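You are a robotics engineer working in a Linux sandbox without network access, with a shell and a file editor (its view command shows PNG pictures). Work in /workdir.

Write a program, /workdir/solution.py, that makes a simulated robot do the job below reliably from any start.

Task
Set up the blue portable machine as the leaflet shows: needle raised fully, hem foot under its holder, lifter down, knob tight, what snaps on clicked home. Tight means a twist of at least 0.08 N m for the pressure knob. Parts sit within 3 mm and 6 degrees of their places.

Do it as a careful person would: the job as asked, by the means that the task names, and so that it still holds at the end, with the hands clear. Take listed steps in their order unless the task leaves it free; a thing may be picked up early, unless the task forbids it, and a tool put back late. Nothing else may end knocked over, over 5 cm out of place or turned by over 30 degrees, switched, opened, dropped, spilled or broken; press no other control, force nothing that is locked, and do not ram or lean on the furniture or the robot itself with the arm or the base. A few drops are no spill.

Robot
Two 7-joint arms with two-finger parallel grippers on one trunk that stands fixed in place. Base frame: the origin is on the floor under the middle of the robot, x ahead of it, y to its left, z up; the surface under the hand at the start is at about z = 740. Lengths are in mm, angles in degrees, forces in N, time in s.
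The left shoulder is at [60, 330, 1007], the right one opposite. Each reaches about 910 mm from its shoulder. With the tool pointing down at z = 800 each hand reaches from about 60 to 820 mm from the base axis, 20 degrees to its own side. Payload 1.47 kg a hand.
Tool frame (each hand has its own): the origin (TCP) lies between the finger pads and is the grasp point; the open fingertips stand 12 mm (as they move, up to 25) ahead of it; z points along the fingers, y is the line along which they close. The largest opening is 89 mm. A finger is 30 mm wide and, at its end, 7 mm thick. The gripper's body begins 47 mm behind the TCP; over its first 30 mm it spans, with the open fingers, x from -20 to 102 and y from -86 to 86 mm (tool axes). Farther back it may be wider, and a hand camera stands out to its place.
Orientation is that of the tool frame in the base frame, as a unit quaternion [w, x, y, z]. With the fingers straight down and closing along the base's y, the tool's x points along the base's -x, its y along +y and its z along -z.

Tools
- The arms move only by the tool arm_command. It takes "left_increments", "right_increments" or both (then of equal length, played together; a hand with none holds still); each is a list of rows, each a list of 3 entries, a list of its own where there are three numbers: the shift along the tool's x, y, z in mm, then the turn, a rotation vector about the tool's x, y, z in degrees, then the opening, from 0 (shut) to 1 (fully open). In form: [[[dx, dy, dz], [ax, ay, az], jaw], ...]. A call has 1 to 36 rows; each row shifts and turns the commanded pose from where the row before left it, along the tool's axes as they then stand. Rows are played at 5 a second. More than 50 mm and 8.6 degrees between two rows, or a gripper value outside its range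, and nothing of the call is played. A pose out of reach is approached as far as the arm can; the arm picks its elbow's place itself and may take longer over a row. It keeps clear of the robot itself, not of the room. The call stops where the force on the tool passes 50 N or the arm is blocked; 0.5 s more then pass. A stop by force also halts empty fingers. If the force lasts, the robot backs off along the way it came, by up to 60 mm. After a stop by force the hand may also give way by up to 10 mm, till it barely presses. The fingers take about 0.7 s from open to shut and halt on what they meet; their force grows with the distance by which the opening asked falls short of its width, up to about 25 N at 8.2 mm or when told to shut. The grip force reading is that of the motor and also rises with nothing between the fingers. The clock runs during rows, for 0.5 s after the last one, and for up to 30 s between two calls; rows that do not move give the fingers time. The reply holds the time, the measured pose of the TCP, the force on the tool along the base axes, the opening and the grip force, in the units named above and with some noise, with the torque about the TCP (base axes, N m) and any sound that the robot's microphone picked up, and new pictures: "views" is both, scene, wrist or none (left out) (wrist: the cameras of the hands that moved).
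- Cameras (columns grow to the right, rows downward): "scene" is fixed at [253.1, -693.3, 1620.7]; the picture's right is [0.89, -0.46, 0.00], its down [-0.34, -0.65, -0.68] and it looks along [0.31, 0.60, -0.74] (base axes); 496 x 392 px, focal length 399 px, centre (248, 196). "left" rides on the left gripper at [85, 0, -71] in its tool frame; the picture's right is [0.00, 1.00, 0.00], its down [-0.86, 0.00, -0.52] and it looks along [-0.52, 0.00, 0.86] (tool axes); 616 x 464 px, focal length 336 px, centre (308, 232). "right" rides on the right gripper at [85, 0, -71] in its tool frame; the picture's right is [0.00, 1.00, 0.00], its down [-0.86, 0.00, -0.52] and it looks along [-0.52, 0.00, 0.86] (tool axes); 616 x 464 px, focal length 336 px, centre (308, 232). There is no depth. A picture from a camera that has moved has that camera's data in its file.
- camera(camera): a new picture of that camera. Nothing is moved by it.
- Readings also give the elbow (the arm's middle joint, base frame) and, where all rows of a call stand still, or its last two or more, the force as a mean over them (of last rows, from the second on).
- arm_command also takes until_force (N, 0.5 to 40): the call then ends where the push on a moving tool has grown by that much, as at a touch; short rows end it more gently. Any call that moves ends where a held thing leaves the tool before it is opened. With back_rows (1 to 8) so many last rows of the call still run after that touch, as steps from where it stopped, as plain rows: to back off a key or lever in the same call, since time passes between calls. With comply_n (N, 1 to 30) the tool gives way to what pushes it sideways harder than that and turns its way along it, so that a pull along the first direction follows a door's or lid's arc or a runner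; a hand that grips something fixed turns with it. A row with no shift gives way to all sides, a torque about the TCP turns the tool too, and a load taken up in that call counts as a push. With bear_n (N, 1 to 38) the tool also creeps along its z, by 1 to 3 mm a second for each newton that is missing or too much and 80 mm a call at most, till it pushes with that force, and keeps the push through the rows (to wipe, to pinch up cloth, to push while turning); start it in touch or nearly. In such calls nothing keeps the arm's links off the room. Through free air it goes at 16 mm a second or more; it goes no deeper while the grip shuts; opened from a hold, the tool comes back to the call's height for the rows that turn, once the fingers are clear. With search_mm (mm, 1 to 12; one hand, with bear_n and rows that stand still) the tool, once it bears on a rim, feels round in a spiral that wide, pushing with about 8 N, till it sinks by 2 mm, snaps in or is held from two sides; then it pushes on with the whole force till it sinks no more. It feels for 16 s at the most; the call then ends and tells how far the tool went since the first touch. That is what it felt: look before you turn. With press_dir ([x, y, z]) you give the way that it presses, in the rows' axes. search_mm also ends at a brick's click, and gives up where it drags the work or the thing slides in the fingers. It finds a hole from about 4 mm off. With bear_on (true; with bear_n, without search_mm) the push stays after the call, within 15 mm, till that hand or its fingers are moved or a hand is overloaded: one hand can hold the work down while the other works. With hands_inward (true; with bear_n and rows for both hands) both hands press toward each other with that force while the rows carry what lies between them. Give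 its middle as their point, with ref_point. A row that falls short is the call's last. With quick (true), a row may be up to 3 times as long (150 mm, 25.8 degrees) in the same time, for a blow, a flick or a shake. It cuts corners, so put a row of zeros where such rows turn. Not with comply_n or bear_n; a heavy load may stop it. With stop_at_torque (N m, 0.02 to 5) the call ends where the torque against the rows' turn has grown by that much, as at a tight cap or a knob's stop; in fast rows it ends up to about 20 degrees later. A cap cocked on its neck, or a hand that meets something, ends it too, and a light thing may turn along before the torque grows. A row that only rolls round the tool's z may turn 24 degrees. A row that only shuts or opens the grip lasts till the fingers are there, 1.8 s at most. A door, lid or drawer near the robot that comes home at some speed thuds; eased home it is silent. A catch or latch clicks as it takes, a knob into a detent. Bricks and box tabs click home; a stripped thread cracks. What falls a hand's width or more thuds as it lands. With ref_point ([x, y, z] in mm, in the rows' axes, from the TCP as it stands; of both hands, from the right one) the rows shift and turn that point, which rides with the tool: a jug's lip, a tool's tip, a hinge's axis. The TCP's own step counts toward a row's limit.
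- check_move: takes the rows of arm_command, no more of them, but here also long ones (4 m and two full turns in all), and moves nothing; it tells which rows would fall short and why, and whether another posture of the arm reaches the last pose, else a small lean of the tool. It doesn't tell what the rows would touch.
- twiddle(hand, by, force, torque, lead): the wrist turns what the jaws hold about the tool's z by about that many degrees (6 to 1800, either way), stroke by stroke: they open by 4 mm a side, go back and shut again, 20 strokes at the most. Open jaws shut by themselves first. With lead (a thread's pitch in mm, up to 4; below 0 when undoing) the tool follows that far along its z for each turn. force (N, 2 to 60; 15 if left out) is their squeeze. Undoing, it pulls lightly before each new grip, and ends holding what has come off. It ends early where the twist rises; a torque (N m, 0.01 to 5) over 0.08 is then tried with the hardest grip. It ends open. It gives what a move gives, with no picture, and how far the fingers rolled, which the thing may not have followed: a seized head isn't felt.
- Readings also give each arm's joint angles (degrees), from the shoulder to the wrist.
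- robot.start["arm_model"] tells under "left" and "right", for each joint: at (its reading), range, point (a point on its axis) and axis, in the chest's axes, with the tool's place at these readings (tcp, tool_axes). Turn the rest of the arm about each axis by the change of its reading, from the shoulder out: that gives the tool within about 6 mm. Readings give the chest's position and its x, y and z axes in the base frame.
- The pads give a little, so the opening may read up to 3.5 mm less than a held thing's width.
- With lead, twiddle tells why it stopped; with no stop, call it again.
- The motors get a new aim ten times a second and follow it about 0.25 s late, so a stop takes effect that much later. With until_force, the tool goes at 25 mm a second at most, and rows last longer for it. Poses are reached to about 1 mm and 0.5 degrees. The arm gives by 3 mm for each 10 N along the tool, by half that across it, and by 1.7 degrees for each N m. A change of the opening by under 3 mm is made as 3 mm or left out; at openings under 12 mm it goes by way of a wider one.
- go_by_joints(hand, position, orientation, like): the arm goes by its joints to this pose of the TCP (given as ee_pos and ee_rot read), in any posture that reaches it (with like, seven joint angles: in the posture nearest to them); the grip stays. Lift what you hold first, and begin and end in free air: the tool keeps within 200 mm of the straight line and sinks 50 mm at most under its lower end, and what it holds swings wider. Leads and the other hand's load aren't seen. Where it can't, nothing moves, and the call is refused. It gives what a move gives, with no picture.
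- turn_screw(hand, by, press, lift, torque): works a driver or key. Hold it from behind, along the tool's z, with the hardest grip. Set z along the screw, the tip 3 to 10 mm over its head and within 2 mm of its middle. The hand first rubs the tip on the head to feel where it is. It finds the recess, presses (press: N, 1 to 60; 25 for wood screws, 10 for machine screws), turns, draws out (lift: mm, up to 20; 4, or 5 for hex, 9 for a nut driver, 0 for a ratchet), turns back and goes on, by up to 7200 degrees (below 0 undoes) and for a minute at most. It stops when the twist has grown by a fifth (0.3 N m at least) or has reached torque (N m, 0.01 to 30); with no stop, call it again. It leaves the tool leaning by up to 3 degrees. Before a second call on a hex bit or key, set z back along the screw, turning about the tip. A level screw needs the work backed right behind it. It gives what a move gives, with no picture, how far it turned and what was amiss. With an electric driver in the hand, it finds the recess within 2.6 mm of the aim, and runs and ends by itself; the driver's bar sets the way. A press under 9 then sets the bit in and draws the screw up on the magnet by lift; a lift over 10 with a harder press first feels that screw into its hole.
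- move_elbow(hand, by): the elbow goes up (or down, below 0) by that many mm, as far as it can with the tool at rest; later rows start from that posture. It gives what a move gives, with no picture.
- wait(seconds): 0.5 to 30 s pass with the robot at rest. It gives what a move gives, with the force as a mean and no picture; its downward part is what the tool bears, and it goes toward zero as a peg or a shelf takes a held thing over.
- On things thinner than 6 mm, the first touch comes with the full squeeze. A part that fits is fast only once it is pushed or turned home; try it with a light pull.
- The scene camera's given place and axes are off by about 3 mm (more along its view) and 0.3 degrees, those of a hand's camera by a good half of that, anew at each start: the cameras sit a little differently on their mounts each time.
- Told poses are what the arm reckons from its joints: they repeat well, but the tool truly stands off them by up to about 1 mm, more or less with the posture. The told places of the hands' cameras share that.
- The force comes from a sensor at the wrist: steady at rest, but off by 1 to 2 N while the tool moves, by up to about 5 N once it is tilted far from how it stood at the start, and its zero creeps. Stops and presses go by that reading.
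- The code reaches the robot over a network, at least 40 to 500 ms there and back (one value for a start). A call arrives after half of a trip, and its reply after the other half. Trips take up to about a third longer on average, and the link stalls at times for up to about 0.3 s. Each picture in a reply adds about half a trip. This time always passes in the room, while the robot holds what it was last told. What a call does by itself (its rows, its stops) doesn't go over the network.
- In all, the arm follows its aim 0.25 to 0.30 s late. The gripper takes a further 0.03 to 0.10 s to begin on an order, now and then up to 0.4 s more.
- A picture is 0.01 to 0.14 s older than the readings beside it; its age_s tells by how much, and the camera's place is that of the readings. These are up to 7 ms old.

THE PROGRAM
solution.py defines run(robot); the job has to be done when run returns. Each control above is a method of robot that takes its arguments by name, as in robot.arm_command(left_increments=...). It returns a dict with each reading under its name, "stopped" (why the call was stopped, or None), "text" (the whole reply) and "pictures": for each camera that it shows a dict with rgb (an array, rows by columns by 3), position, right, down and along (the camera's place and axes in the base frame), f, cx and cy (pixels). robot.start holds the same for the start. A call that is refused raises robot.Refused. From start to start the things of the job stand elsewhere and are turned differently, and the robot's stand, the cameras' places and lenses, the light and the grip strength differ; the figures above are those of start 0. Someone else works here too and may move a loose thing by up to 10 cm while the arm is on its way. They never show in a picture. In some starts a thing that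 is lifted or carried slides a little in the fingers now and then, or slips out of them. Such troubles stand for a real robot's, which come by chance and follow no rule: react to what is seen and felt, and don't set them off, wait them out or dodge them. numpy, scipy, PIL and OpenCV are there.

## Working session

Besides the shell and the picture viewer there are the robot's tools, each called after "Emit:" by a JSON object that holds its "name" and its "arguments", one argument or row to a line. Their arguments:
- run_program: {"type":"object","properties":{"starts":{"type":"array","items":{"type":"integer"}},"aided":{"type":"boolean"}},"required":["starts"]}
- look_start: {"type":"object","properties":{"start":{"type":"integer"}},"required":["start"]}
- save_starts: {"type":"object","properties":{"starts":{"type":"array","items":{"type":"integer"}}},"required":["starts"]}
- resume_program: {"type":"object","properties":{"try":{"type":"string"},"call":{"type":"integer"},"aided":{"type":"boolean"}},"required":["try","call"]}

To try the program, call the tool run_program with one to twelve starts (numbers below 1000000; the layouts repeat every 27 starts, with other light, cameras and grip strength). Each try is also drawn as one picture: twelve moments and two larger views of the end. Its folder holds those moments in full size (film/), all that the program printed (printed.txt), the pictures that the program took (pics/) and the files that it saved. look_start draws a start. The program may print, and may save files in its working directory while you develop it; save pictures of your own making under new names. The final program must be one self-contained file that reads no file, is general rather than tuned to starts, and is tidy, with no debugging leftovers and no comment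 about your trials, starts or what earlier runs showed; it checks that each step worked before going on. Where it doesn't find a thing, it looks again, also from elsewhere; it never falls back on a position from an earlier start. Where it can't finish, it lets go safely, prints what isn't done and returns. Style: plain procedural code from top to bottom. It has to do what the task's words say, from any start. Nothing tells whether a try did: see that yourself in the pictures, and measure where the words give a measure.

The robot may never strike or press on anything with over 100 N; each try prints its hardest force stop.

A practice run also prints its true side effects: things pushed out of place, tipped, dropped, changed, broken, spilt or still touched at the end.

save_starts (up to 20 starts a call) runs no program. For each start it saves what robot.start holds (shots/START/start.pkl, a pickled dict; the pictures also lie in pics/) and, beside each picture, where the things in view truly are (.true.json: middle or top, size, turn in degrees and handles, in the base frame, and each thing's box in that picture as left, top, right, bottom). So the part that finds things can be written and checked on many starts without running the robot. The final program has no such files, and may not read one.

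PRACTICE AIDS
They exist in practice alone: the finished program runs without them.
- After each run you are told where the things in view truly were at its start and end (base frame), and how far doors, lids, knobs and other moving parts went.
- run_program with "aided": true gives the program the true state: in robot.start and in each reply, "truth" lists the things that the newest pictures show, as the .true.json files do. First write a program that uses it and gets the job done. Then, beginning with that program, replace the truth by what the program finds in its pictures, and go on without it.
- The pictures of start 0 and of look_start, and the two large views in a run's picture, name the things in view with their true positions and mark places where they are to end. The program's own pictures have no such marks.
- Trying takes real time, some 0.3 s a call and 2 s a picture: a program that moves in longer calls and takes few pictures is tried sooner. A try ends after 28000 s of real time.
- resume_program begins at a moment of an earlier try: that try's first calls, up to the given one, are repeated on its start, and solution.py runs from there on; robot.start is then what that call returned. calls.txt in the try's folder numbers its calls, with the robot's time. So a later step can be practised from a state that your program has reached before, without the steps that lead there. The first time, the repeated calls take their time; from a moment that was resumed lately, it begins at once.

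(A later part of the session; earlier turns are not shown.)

```bash
cd /workdir && ls && wc -l src/*.py && cat src/d_move.py
```

```text
aik.py
aik_body.py
build.py
calib.py
chk.py
dev.py
dv.py
e1.py
e2.py
e3.py
fing.py
fitl.py
g4.py
geo.py
kin.py
lay.py
lg.py
lib0.py
mm.py
mont.py
mont2.py
mt.py
pics
pl.py
rs.py
runs
shots
sm.py
solution.py
src
start0
t1.py
tmp
x1.py
x10.py
x11.py
x12.py
x13.py
x14.py
x15.py
x16.py
x17.py
x18.py
x2.py
x3.py
x4.py
x5.py
x6.py
x7.py
x8.py
x9.py
xlib.py
    88 src/a_base.py
   146 src/b_arm.py
   104 src/c_edges.py
   331 src/d_move.py
    42 src/e_world.py
    71 src/f_camera.py
    75 src/g_parts.py
   229 src/h_find.py
   139 src/i_look.py
   317 src/j_grip.py
   323 src/k_place.py
    86 src/l_controls.py
   105 src/m_job.py
  2056 total

# ---------------------------------------------------------------- moving

def note(reply):
    for hand in HANDS:
        if hand + '_ee_pos' in reply:
            w, x, y, z = reply[hand + '_ee_rot']
            S[hand].update(T=pose(reply[hand + '_ee_pos'], Rotation.from_quat([x, y, z, w]).as_matrix()),
                           joints=np.array(reply[hand + '_joint angles'], float),
                           force=np.array(reply[hand + '_ft_force'], float),
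                           torque=np.array(reply[hand + '_ft_torque'], float),
                           width=float(reply[hand + '_grip_width']))
    sounds = ' '.join(reply['text'].split('heard:')[1:])
    S['clicks'] += any(word in sounds for word in ('click', 'snap', 'pop'))
    return reply


def here(hand):
    return S[hand]['T']


def other(hand):
    return HANDS[hand == 'left']


def play(hand, rows, **options):
    """Play rows of shift and turn with the opening that the hand was last told."""
    rows = [[list(map(float, r[:3])), list(map(float, r[3:])), float(S[hand]['jaw'] / WIDEST)] for r in rows]
    for k in range(0, len(rows), 36):
        reply = note(S['robot'].arm_command(**{hand + '_increments': rows[k:k + 36]}, **options))
        if reply['stopped']:
            break
    return reply


def glide(hand, *way, step=20.0, degrees=6.0, rest=0, **options):
    """Take the tool straight through these poses; step is the length of a row."""
    rows, last = [], here(hand)
    for T in way:
        for P in between(last, T, step, degrees):
            D, last = inv(last) @ P, P
            rows.append(np.r_[D[:3, 3], rotvec(D[:3, :3])])
    return play(hand, rows + [np.zeros(6)] * rest, **options)


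def upset(hand, stopped):
    """The trouble that a stop in free air means; a posture in which the arm met something is shunned from then on."""
    if 'blocked' in stopped or 'leant on' in stopped:
        S['sore'].append(S[hand]['joints'])
    return Trouble(stopped) if 'held thing' in stopped else Moved(stopped)


def go(hand, *way, **options):
    """Glide through free air."""
    reply = glide(hand, *way, **options)
    stopped = reply['stopped'] or ('leant on' in reply['text'] and 'the arm leant on something')
    if not stopped and np.linalg.norm(here(hand)[:3, 3] - way[-1][:3, 3]) > 3:
        stopped = glide(hand, way[-1], step=5, rest=1, until_force=6)['stopped']
    if stopped:
        raise upset(hand, stopped)


def settle(hand, T, loose=0 * X):
    """Bring the tool, which is close by, to T within a few tenths of a millimetre, unless something resists.

    Along the direction loose, and in its turn, it then need not be as exact."""
    idle = S[hand]['force']
    for _ in range(8 if loose.any() else 5):
        D = inv(here(hand)) @ T
        miss, off = np.r_[D[:3, 3], rotvec(D[:3, :3])], T[:3, 3] - here(hand)[:3, 3]
        error = np.abs(np.r_[off - 0.6 * (off @ loose) * loose, 0.5 * miss[3:]]).max()
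        if not 0.35 < error < 3.5 or np.linalg.norm(S[hand]['force'] - idle) > 2.5:
            return
        play(hand, [0.6 * miss, np.zeros(6)])


def feel(hand, T, force, step=3.0):
    """Glide to T or until the push has grown by the force, and end without pushing; tells whether it has."""
    stopped = glide(hand, T, step=step, degrees=3, until_force=force)['stopped']
    if stopped and 'force on the tool' not in stopped:
        raise upset(hand, stopped)
    short = here(hand)[:3, 3] - T[:3, 3]
    if not stopped and np.linalg.norm(short) > 2:
        glide(hand, shifted(here(hand), short), step=8)
    return bool(stopped)


def feel_round(hand):
    """Bear on a rim and feel round for the way in, then ease off."""
    down = (-Z @ here(hand)[:3, :3]).tolist()
    play(hand, [np.zeros(6)] * 6, bear_n=10, press_dir=down, search_mm=4)
    play(hand, [np.zeros(6)] * 5, bear_n=1, press_dir=down)


def lift(hand, by, step=12.0):
    go(hand, shifted(here(hand), by * Z), step=step)


def jaws(hand, width):
    S[hand]['jaw'] = min(width, WIDEST)
    play(hand, [np.zeros(6)] * 2)
    return S[hand]['width']


# ---------------------------------------------------------------- planning

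def load_balls(hand):
    """What the hand holds, as balls in the tool's frame."""
    held = S[hand]['held']
    if not held:
        return []
    x, y, z = PARTS[held['kind']]['size']
    r = min(x, y, max(z / 2, 7))
    spread = [np.linspace(r - half, half - r, int(half / r + 0.9)) if half > r else [0] for half in (x, y, z / 2)]
    centres = at(inv(held['G']), [(a, b, c + z / 2) for a in spread[0] for b in spread[1] for c in spread[2]])
    return np.c_[centres, np.full(len(centres), r * 1.15)]


def clearances(hand, joints, blocks, width, load=()):
    """For rows of joint angles, the arm's balls and each one's distance from the blocks and from the other arm at rest."""
    centres, radii = arm_balls(hand, joints, width, load)
    theirs, their_radii = arm_balls(other(hand), S[other(hand)]['rest'], WIDEST)
    away = np.linalg.norm(centres[:, :, None] - theirs[0, FINGERS::2], axis=-1) - their_radii[FINGERS::2]
    return centres, np.minimum(gaps(centres, radii, blocks), away.min(2) - radii - 30)


def hand_room(way, width, blocks, fingers):
    """The least distance of the hand from the blocks at these poses; with fingers, of those too, leaving out table and trays."""
    balls = hand_balls(width)
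    centres = np.array([at(T, balls[:, :3]) for T in way])
    room = gaps(centres[:, FINGERS:], balls[FINGERS:, 3], blocks).min()
    return min(room, 3 + gaps(centres[:, :FINGERS], balls[:FINGERS, 3], blocks[1 + len(S['trays']):]).min()) if fingers else room


def way_strain(hand, joints, way, blocks):
    """For rows of joint angles at the first pose of a way, how awkward its worst point is."""
    worst = 0
    for T in [way[0]] + [P for A, B in zip(way, way[1:]) for P in between(A, B, 50, 20)]:
        joints, miss = follow(hand, joints, T)
        gap = clearances(hand, joints, blocks, 0)[1][:, -ARM:]
        tight = np.interp(gap.min(1), (0, 12, 35), (450, 35, 0)) + 8 * np.maximum(0, 35 - gap[:, -3:].min(1))
        sore = 400 * np.any([np.abs(joints - q).max(1) < 20 for q in S['sore']], 0)
        worst = np.maximum(worst, strain(hand, joints) + NEVER * ((miss > 1.5) | (gap.min(1) < 0)) + tight + sore)
    return worst


def best_posture(hand, way, blocks):
    """The posture at the first pose from which the arm best follows the others, and how awkward that is."""
    start = postures(hand, way[0])
    if not len(start):
        return None, np.inf
    cost = strain(hand, start) + 0.04 * np.abs(start - S[hand]['joints']).sum(1)
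    cost += 0.15 * max(0, -way[-1][1, 3] * np.sign(SHOULDER[hand][1]))
    cost += 3 * np.maximum(0, 10 - clearances(hand, start, blocks, 0)[1][:, -ARM:].min(1))
    keep = np.argsort(cost)[:90:2]
    cost = 0.5 * cost[keep] + way_strain(hand, start[keep], way, blocks)
    return start[keep][cost.argmin()], cost.min()


def choose(options, fingers=True):
    """The best of the options with its posture, or None if none will do.

    Each is a dict with hand, way, width and cost, and maybe a last test, the room (margin) that the hand needs,
    the thing that it reaches for, and the opening (gape) with which it looks from the first pose."""
    best, blocks = None, {}
    queue = [(option['cost'], k, False) for k, option in enumerate(options)]
    heapq.heapify(queue)
    while queue and queue[0][0] < (best['cost'] - 15 if best else NEVER):
        cost, k, has_room = heapq.heappop(queue)
        option = options[k]
        hand, way, thing = option['hand'], option['way'], option.get('thing')
        if id(thing) not in blocks:
            blocks[id(thing)] = obstacles(thing)
        if has_room:
            joints, more = best_posture(hand, way, blocks[id(thing)])
            if cost + more < (best['cost'] if best else NEVER) and option.get('test', lambda option: True)(option):
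                best = dict(option, joints=joints, cost=cost + more)
        else:
            room = hand_room(way, option['width'], blocks[id(thing)], fingers)
            room = min(room, hand_room(way[:1], option['gape'], blocks[id(thing)], True)) if 'gape' in option else room
            heapq.heappush(queue, (cost + 5 * max(0, 15 - room) + NEVER * (room < option.get('margin', 2)), k, True))
    return best


def stepping_stones(hand, joints):
    """Postures above and behind this one."""
    T, out = tool_pose(hand, joints), []
    inward = unit((SHOULDER[hand] - T[:3, 3]) * (1, 1, 0))
    for up, back in ((40, 0), (40, 90), (90, 0), (150, 60), (260, 60), (1120 - T[2, 3], 0), (1130 - T[2, 3], 170)):
        q = joints[None]
        for P in between(T, shifted(T, up * Z + back * inward), 40, 15):
            q, miss = follow(hand, q, P)
        if miss[0] < 2:
            out.append(q[0])
    return out


def bow(hand, a, b):
    """How far a point ahead of the tool strays from a straight line when the joints go evenly from a to b."""
    arm = links(hand, np.linspace(a, b, 13))
    points = arm['p'] + 80 * arm['R'][:, :, 2]
    return np.linalg.norm(points - np.linspace(points[0], points[-1], 13), axis=1).max()


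def find_route(hand, goal, barred):
    """Postures that lead to the goal with the arm clear all the way, without the barred legs; None if there are none."""
    blocks, width, load, now = obstacles(), S[hand]['width'], load_balls(hand), S[hand]['joints']
    ends, room = clearances(hand, np.array([now, goal]), blocks, width, load)

    def clear(a, b):
        if any(min(np.abs(np.r_[a, b] - leg).max(), np.abs(np.r_[b, a] - leg).max()) < 3 for leg in barred):
            return False
        joints = np.linspace(a, b, int(np.abs(b - a).max() / 2) + 3)
        if bow(hand, a, b) > 300:
            return False
        centres, gap = clearances(hand, joints, blocks, width, load)
        need = np.min([room[k] - 3 + 0.08 * np.linalg.norm(centres - ends[k], axis=-1) for k in (0, 1)], 0)
        return bool(np.all(gap > np.minimum(need, 25)))

    if clear(now, goal):
        return [goal]
    home = S[hand]['rest']
    trees = [[now]], [[goal]]
    hints = [stepping_stones(hand, q) + [home] for q in (now, goal)]
    for n in range(2000):
        near, far = trees[n % 2], trees[1 - n % 2]
        base = near[CHANCE.integers(len(near))][-1]
        q = base + CHANCE.normal(size=7) * CHANCE.choice([2, 6, 20]) + CHANCE.uniform(0, 0.3) ** 2 * 3 * (home - base)
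        q = hints[n % 2].pop(0) if hints[n % 2] else q
        path = min(near, key=lambda path: np.linalg.norm(path[-1] - q))
        if strain(hand, q[None])[0] < NEVER and clear(path[-1], q):
            near.append(path + [q])
            for rest in sorted(far, key=lambda path: np.linalg.norm(path[-1] - q))[:2]:
                if clear(q, rest[-1]):
                    stones, route = (near[-1] + rest[::-1])[::1 - 2 * (n % 2)], []
                    while len(stones) > 1:
                        stones = stones[next(k for k in range(len(stones) - 1, 0, -1) if k == 1 or clear(stones[0], stones[k])):]
                        route.append(stones[0])
                    return route
    return None


def take_leg(hand, goal):
    """Go evenly by the joints to a posture; tells whether the arm got there.

    With a load the robot takes only ways that are nearly straight, so the leg is cut into short ones,
    and the tool is led along those that it will not take."""
    start = S[hand]['joints']
    stray, swing = (25, 45) if S[hand]['held'] else (120, 360)
    stops = np.linspace(start, goal, int(max(np.sqrt(bow(hand, start, goal) / stray), np.abs(goal - start).max() / swing)) + 2)
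    for last, joints in zip(stops, stops[1:]):
        T = tool_pose(hand, joints)
        x, y, z, w = Rotation.from_matrix(T[:3, :3]).as_quat()
        try:
            reply = note(S['robot'].go_by_joints(hand=hand, position=T[:3, 3].tolist(), orientation=[w, x, y, z], like=joints.tolist()))
            if reply['stopped']:
                raise upset(hand, reply['stopped'])
        except S['robot'].Refused:
            if not S[hand]['held']:
                return False
            go(hand, *[tool_pose(hand, q) for q in np.linspace(last, joints, 4)[1:]], rest=1)
        arm, wanted = links(hand, S[hand]['joints']), links(hand, joints)
        if np.linalg.norm(arm['elbow'] - wanted['elbow']) > 90 or np.linalg.norm(arm['p'] - wanted['p']) > 10:
            return False
    return True


def travel(hand, goal):
    """Go to a posture by a clear route; tells whether that worked."""
    barred, S[hand]['way'] = [], None
    for _ in range(4):
        route = find_route(hand, goal, barred)
        if route is None:
            break
        for joints in route:
            start = S[hand]['joints']
            if not take_leg(hand, joints):
                barred += [np.r_[start, joints], np.r_[S[hand]['joints'], joints]]
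                break
        else:
            return True
    return False


def park(hand):
    if np.abs(S[hand]['joints'] - S[hand]['rest']).max() > 15 and not travel(hand, S[hand]['rest']):
        raise Trouble('the %s arm does not get back to its rest' % hand)


def ready(plan):
    """Whether the tool is at the plan's first pose, in a posture that is about as good as the planned one."""
    hand, way = plan['hand'], plan['way']
    now, planned = way_strain(hand, np.array([S[hand]['joints'], plan['joints']]), way, obstacles(plan.get('thing')))
    return np.all(np.abs(here(hand) - way[0]) < (0.05, 0.05, 0.05, 10)) and now < planned + 120


def begin_at(options, what, fingers=True):
    """Go to the first pose of the best option that the robot will go to, and give that option.

    After setbacks the choice is left more to chance, so that the same way is not tried over and over."""
    options = [dict(o, cost=o['cost'] + CHANCE.uniform(0, 40 * min(S['setbacks'], 4))) for o in options]
    for _ in range(4):
        plan = choose(options, fingers)
        if plan is None:
            break
        hand, first = plan['hand'], plan['way'][0]
        park(other(hand))
        if plan.get('gape', WIDEST) < S[hand]['jaw']:
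            jaws(hand, plan['gape'])
        if not ready(plan):
            travel(hand, plan['joints'])
        if ready(plan):
            if plan.get('gape', 0) > S[hand]['jaw']:
                jaws(hand, plan['gape'])
            S[hand]['way'] = plan['way']
            return plan
        options = [o for o in options if o['hand'] != hand or np.any(np.abs(o['way'][0] - first) > (0.2, 0.2, 0.2, 30))]
    raise Trouble('no arm reaches ' + what)


def back_out(hand):
    """Leave the last place of work by the way on which the tool came; what is stuck there is let go."""
    way, S[hand]['way'] = S[hand]['way'], None
    if way and len(way) > 1 and np.linalg.norm(here(hand)[:3, 3] - way[0][:3, 3]) > 10:
        if not S[hand]['held'] and S[hand]['jaw'] == 0 and S[hand]['width'] > 2:
            jaws(hand, S[hand]['width'] + 10)
        if glide(hand, way[1], step=5, degrees=3, until_force=10)['stopped'] and holding(hand):
            jaws(hand, S[hand]['width'] + 7)
            S[hand]['held'] = None
            glide(hand, way[1], step=5, degrees=3, until_force=10)
        glide(hand, way[0], step=5, degrees=3, until_force=10)
```

```bash
cd /workdir && cat src/j_grip.py
```

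```text
# ---------------------------------------------------------------- taking things up

def corner_at(point, R, width):
    """The tool's pose, with these axes, that has the lower corners of the fingers on both sides of a point."""
    return pose(point - R @ vec(-15, 0, tip_depth(width)), R)


def hold(width, height, lean, x=0.0, y=0.0, yaw=0, skews=(0,), cost=0):
    """A grip in a part's frame, with the fingers' lower corner at this height on both sides of (x, y).

    The jaws may come askew by the given angles, and turn the part as they shut."""
    corner = vec(-0.5 - 15 * max(0, 1 - lean / 25), 0, height)
    G = flat(x, y, 0, yaw) @ corner_at(corner, aim(0, lean), width)
    return dict(G=G, width=width, height=height, centre=vec(x, y, 0), skews=skews, cost=cost)


LID_HOLDS = [hold(width, -1.5, 67, yaw=yaw, cost=width) for width, yaw in ((48.6, 90), (48.6, -90), (73, 0), (73, 180))]


def too_low(P, grip, deck):
    """By how much a grip on a part at P has to be raised to keep the fingertips a millimetre over the deck or the tray."""
    return TABLE + (deck or 4 * (P[2, 3] > TABLE + 2)) + 1 - P[2, 3] - grip['height']


def grip_way(kind, P, grip, deck):
    """The poses from which a part at P is looked at, looked at again and gripped."""
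    T, height = shifted(P @ grip['G'], max(0, too_low(P, grip, deck)) * Z), PARTS[kind]['size'][2]
    above = shifted(T, (height - grip['height'] + 12) * Z)
    first = view_pose(P[:3, 3] + height * Z - 20 * ahead(T), 160 + radius(kind), T[:3, :3])
    return [shifted(first, max(0, above[2, 3] + 10 - first[2, 3]) * Z), above, T]


def grip_options(thing, hand, grip, cost):
    kind, P, options = thing['kind'], thing['T'], []
    straight = bearing(hand, P[:3, 3]) - yaw_of(P)
    for skew in straight + np.arange(-105, 106, 15) if kind in ROUND else grip['skews']:
        first, above, T = grip_way(kind, swung(P, at(P, grip['centre']), Z, skew), grip, thing['deck'])
        awkward = 0.4 * abs(skew - straight) if kind in ROUND else 3 * abs(skew)
        awkward += 350 * any(apart(P, M) < 12 and abs(T[:3, 1] @ M[:3, 1]) > 0.85 for M in S['missed'])
        width = min(WIDEST, grip['width'] + 12 + (kind not in ROUND) * min(0.5 * abs(skew), 18))
        for start, gape, more in ((first, WIDEST, 0), (shifted(above, 45 * Z), WIDEST, 120), (first, max(width, 46), 140)):
            options.append(dict(hand=hand, way=[start, above, T], width=width, cost=cost + grip['cost'] + awkward + more,
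                                thing=thing, grip=grip, skew=skew, gape=gape))
    return options


def holding(hand):
    held = S[hand]['held']
    if held and not held['width'] - 4.5 < S[hand]['width'] < held['width'] + 4:
        S[hand]['held'] = None
        S['lost'] = at(inv(S['machine']), here(hand)[:3, 3])
    return bool(S[hand]['held'])


def over_ground(hand, T):
    """T, where the fingertips are meant to be a millimetre over the ground, with its height put right by touching that."""
    if feel(hand, shifted(here(hand), (T[2, 3] - 3.5 - here(hand)[2, 3]) * Z), 3, step=1.5):
        return shifted(T, (here(hand)[2, 3] + 1 - T[2, 3]) * Z)
    return T


def take(step, plan):
    """From the plan's first pose, look at the thing, grip it and lift it; the jaws' line is shunned there if that fails."""
    hand, thing, grip = plan['hand'], plan['thing'], plan['grip']
    first, kind, deck = look(hand), thing['kind'], thing['deck']
    seen = [t for t in notice(first, step['kinds'], thing['T'][:3, 3], 130, deck) if t['kind'] == kind and apart(t['T'], thing['T']) < 12]
    if not seen:
        S['things'] = [t for t in S['things'] if t is not thing]
        raise Trouble('the %s is not where it was seen' % step['name'])
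    if thread_of(seen[0]) != step.get('thread', thread_of(seen[0])):
        raise Trouble('this %s has other thread' % kind)
    P = seen[0]['T'] = locate([first], kind, seen[0]['T'], deck)[0]
    if kind in ROUND:
        P = flat(*P[:3, 3], yaw_of(thing['T']))
    elif abs(wrap(yaw_of(P) - yaw_of(thing['T']))) > 12 or P[:3, 2] @ thing['T'][:3, 2] < 0.99:
        raise Trouble('the %s lies otherwise than it seemed' % step['name'])
    skew = plan['skew'] and plan['skew'] + wrap(yaw_of(thing['T']) - yaw_of(P))
    S[hand]['jaw'] = plan['width']
    go(hand, grip_way(kind, swung(P, at(P, grip['centre']), Z, skew), grip, deck)[1], rest=2)
    second = look(hand)
    Q = locate([first, second], kind, P, deck)[0]
    if fit_part([in_the_open(second, deck)], PARTS[kind], Q, [0.1] * 6, (1.5,))[1] < 0.3:
        raise Trouble('the %s does not stay where it was seen' % step['name'])
    Q = swung(Q, at(Q, grip['centre']), Z, skew)
    T = grip_way(kind, Q, grip, deck)[2]
    G, above = inv(Q) @ T, shifted(T, (here(hand)[2, 3] - T[2, 3]) * Z)
    go(hand, above)
    S['missed'].append(pose(Q[:3, 3], T[:3, :3]))
    if feel(hand, T, 6, step=5) and here(hand)[2, 3] > T[2, 3] + 2:
        go(hand, above)
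        raise Trouble('the fingers met something on their way to the %s' % step['name'])
    settle(hand, over_ground(hand, T) if kind == 'foot' and too_low(Q, grip, deck) > -1 else T)
    if 11 < jaws(hand, 0) < 17 and kind == 'foot':
        G = shifted(G, 0.22 * (S[hand]['width'] - 11) * Y)
    S[hand]['held'] = dict(kind=kind, G=G, first=G, width=grip['width'], grip=grip, thing=seen[0], tried=False)
    if not holding(hand):
        jaws(hand, plan['width'])
        go(hand, above)
        raise Trouble('the jaws did not shut on the %s' % step['name'])
    S.update(things=[t for t in S['things'] if t is not seen[0]], missed=[])
    go(hand, above, step=5)
    go(hand, plan['way'][0] if deck else shifted(T, max(45, above[2, 3] - T[2, 3]) * Z), step=12)


def slip_of(P, Q):
    """How far a part that was gripped at P has gone ahead or aside, has sunk and has tipped when it is at Q."""
    D = inv(P) @ Q
    return vec(np.linalg.norm(D[:2, 3]), abs(D[2, 3]), tilt_of(D))


def slid_fits(pic, shape, P, pinch, spread):
    """Fits of a held part that may have slid far from P, or tipped about the pinch; sinking straight is likeliest."""
    grid = np.array([(a, z, tilt) for tilt in range(-24, 25, 2) for a in np.arange(-6, 6.1, 0.5) for z in range(-20, 4, 2)])
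    tipped = {tilt: swung(P, at(P, pinch), pic['tool'][:3, 1], tilt) for tilt in set(grid[:, 2])}
    guesses = [shifted(tipped[tilt], a * ahead(pic['tool']) + z * Z) for a, z, tilt in grid]
    edges = edges_seen(shape, P, pic)
    support = edge_support(pic, np.array([placed(G, edges) for G in guesses]), 1.2)
    tops = [np.argsort(np.abs(grid) @ doubt - support)[:n] for doubt, n in (((1, 0, 1), 3), ((0.005, 0, 1), 3), ((0.005, 0, 0.002), 8))]
    return [fit_part([pic], shape, guesses[k], spread, (3, 2, 1.5)) for k in np.unique(np.concatenate(tops))]


def measure_held(hand, pic):
    """Find how the part truly sits in the fingers, where it may have slid or tipped; gives the picture with the part masked."""
    if not holding(hand):
        raise Trouble('the part has left the fingers')
    held = S[hand]['held']
    kind, bare = held['kind'], dict(pic, hidden=0 * pic['hidden'])
    first, last = (pic['tool'] @ inv(held[G]) for G in ('first', 'G'))
    shape = {**PARTS[kind], **PARTS[kind].get('held', {})}
    points = at(first, shape['edges'][:, :3])
    x, y, _ = at(inv(pic['tool']), points).T
    beside = np.abs(y) - S[hand]['width'] / 2
    shape['edges'] = shape['edges'][shows(pic, points) | (x > 17) | (beside < -0.7) | (beside > 36)]
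    aside, roll, twist = dict(foot=(0.01, 0.4, 0.01), cover=(0.8, 1.5, 1.5), extension=(0.8, 0.4, 1.5)).get(kind, (0.8, 0.4, 0.01))
    fits = [fit_part([bare], shape, P, (1.5, aside, 0.8, roll, 0.4, twist), (5, 3, 2, 1.5)) for P in (first, last)]
    if fits[0][1] < 0.7 and kind not in FEET:
        pinch = held['grip']['centre'] + (held['grip']['height'] + 8) * Z
        fits += slid_fits(bare, shape, first, pinch, (0.4, aside, 2, roll, 0.3, twist))
    Q, share = max(fits, key=lambda fit: fit[1] - min(np.minimum(slip_of(first, fit[0]) * 0.03, 0.12).sum(), 0.27))
    if share > 0.4:
        held['G'] = inv(Q) @ pic['tool']
    return masked(pic, pic['tool'] @ inv(held['G']), shape['boxes'])


def sunk(held):
    """How far the held part seems to have slid down since it was gripped."""
    return max(0, held['G'][2, 3] - held['first'][2, 3])


def let_go(hand, rise):
    jaws(hand, S[hand]['held']['width'] + 7)
    S[hand]['held'] = None
    lift(hand, rise, step=8)


def bare_spots(pics, reach):
    """Places in front of the machine where one of the pictures shows nothing but table within reach."""
    pics = [in_the_open(pic) for pic in pics if pic]
    disc = np.vstack([ring(r, 0)[:, :3] for r in np.arange(5, reach + 1, 8)])

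    def bare(pic, points):
        seen, wood = shows(pic, points), likeness(sample(pic['tone'], project(pic, points)), 'wood')
        return seen.mean() > 0.9 and coloured(pic, points, 'wood') > 0.8 and np.mean(wood[seen] < 0.2) < 0.01

    spots = [vec(*at(S['machine'], (x, y, 0))[:2], TABLE) for x in range(-100, -260, -30) for y in range(-240, 280, 40)]
    return [p for p in spots if any(bare(pic, p + disc) for pic in pics)]


def to_bare_place(hand, ways):
    """Take the held part over the bare table, to the best of the options that ways(spot) gives; gives that option."""
    held, options = S[hand]['held'], []
    lean = min(40, lean_of(held['G']))

    def views():
        if not S['setbacks']:
            yield S['views']
        for y in (30, -150, 200):
            yield [measure_held(hand, look_at(at(S['machine'], (-170 - 3 * (lean - 31), y, 0)), 380, (lean,), (hand,)))]

    for pics in views():
        spots = bare_spots(pics, radius(held['kind']) + 22)
        options += [dict(option, hand=hand, width=held['width'] + 7) for spot in spots for option in ways(spot)]
        if choose(options):
            break
    return begin_at(options, 'a bare place on the table')


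def set_down(hand, regrips=()):
    """Put the held part on the bare table, so that it can be taken with one of the regrips (hand and grip) if any are given."""
    held = S[hand]['held']
    kind = held['kind']

    def askew(arm, T):
        return abs(wrap(np.degrees(np.arctan2(*ahead(T)[1::-1])) - bearing(arm, T[:3, 3])))

    def test(option):
        thing = dict(kind=kind, T=option['P'], deck=0)
        plan = choose([o for arm, grip in regrips for o in grip_options(thing, arm, grip, 0)])
        return not regrips or (plan is not None and plan['cost'] < 250)

    def ways(spot):
        for P in [flat(*spot, yaw) for yaw in range(0, 360, 20)]:
            T = P @ held['G']
            costs = [askew(arm, P @ grip['G']) * (kind not in ROUND) + 0.3 * abs(np.linalg.norm((spot - SHOULDER[arm])[:2]) - 520)
                     for arm, grip in regrips]
            if askew(hand, T) < 110 or lean_of(T) < 20:
                yield dict(way=[shifted(T, 40 * Z), T], cost=1.5 * min(costs, default=0), P=P, test=test)

    plan = to_bare_place(hand, ways)
    measure_held(hand, look(hand))
    T = plan['P'] @ held['G']
    go(hand, shifted(T, 22 * Z))
    feel(hand, shifted(T, -(sunk(held) + 3) * Z), 4)
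    P = here(hand) @ inv(held['G'])
    let_go(hand, PARTS[kind]['size'][2] + 15)
    S['things'].append({**held['thing'], 'deck': 0, 'T': flat(*P[:2, 3], TABLE, yaw_of(P))})


def turn_over(hand):
    """Stand the held part, which lay upside down, on end on the bare table, tipped so that it sinks right side up when let go."""
    def ways(spot):
        for heading in range(0, 360, 20):
            T = pose(spot + 31 * Z, aim(heading, -42))
            yield dict(way=[shifted(T, 40 * Z), T], cost=abs(spot[0] - S['machine'][0, 3] + 190))

    T = to_bare_place(hand, ways)['way'][1]
    feel(hand, T, 3)
    let_go(hand, 45)
    S['lost'] = at(inv(S['machine']), T[:3, 3])


def ways_out(thing):
    """Where a flat part that is hard to grip may be drawn, as hand, shift and cost.

    A cover behind the machine goes out beside it; after setbacks any flat part may go to where it has more room."""
    P, M = thing['T'], S['machine']
    x, y, _ = at(inv(M), P[:3, 3])
    if thing['kind'] == 'cover' and x > 120 and -310 < y < 50:
        return [(hand, (at(M, (152, end, 0)) - P[:3, 3]) * (1, 1, 0), 630) for hand, end in zip(HANDS, (75, -335))]
    if S['setbacks'] < 2 or thing['deck'] or thing['kind'] in ROUND:
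        return []
    rim = at(P, rectangle(*PARTS[thing['kind']]['boxes'][0][:4], 5)[:, :3])
    blocks = obstacles(thing)[1:] + [block(M, -900, -330, -900, 900, 0, 50)]
    shift = max([60 * turn(Z, a) @ X for a in range(90, 271, 15)],
                key=lambda shift: sum(min(gaps(rim + k * shift, 0, blocks).min(), 50) for k in (0.2, 0.5, 1)))
    return [(hand, shift, 800) for hand in HANDS]


def drag_options(thing):
    """Ways to bear on a part with the shut fingertips and draw it along; they slide on it, so the farther back they begin, the better."""
    P, options = thing['T'], []
    _, x, _, y, _, z = PARTS[thing['kind']]['boxes'][0]
    for hand, shift, cost in ways_out(thing):
        for point in at(P, [(a * x, b * y, z) for a in (-0.7, 0, 0.7) for b in (-0.8, -0.3, 0.3, 0.8)]):
            for T in [corner_at(point, aim(heading, lean), 0) for heading in range(-90, 91, 10) for lean in (35, 50, 58, 66)]:
                way = [shifted(T, 25 * Z + shift), shifted(T, 25 * Z), T, shifted(T, shift / 3), shifted(T, shift)]
                options.append(dict(hand=hand, way=way, width=0, gape=0, margin=4, thing=thing, shift=shift,
                                    cost=cost + 3 * (point - P[:3, 3]) @ unit(shift)))
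    return options


def draw_out(plan):
    hand, way = plan['hand'], plan['way']
    go(hand, way[1], step=10)
    feel(hand, shifted(way[2], -4 * Z), 3, step=2)
    T = here(hand)
    glide(hand, T, T, shifted(T, plan['shift']), step=9, rest=1, bear_n=4, press_dir=(-Z @ T[:3, :3]).tolist())
    lift(hand, 25, step=8)
    S[hand]['way'] = None
    S['things'] = [t for t in S['things'] if t is not plan['thing']]
    survey(*at(inv(S['machine']), plan['thing']['T'][:3, 3] + plan['shift'])[:2], 300)


def fetch(step):
    """Take the step's part in a grip with which it can be put in place, and give the hand that has it.

    It goes by way of the table if it cannot be gripped so where it lies, or if it did not go in as it is held."""
    onward = {}
    for hand in HANDS:
        for k, grip in enumerate(step['holds']):
            plan = choose(seat_options(step, hand, grip), False)
            onward[hand, k] = 0.5 * plan['cost'] if plan else None
    final = [(hand, step['holds'][k]) for (hand, k), cost in onward.items() if cost is not None]
    if not final:
        survey(-120, 0, 250)
        raise Trouble('the way to the place of the %s is not clear' % step['name'])
    for _ in range(6):
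        for hand in filter(holding, HANDS):
            held = S[hand]['held']
            if held['kind'] in OVERTURNED and any(held['grip'] is grip for grip in step['holds'] + LID_HOLDS):
                turn_over(hand)
            elif step['topples'] or (not held['tried'] and any(hand == arm and held['grip'] is grip for arm, grip in final)):
                held['tried'] = True
                return hand
            else:
                set_down(hand, final)
        things, options = seek(step), []
        for thing in things:
            doubt = 150 * max(0, 0.8 - thing['score'])
            grips = [(hand, step['holds'][k], (NEVER if step['topples'] else 400) if cost is None else cost) for (hand, k), cost in onward.items()]
            grips += [(hand, grip, 400) for hand in HANDS for grip in step['other_holds']]
            if thing['kind'] == 'lid':
                grips = [(hand, grip, 0) for hand in HANDS for grip in LID_HOLDS]
            options += [o for hand, grip, cost in grips for o in grip_options(thing, hand, grip, doubt + cost)] + drag_options(thing)
        try:
            plan = begin_at(options, 'the ' + step['name'])
        except Trouble:
            for thing in things:
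                thing.update(score=min(thing['score'], SURE), checked=False)
            raise
        if 'grip' in plan:
            take(step, plan)
        else:
            draw_out(plan)
    raise Trouble('the %s cannot be gripped as it has to be' % step['name'])
```

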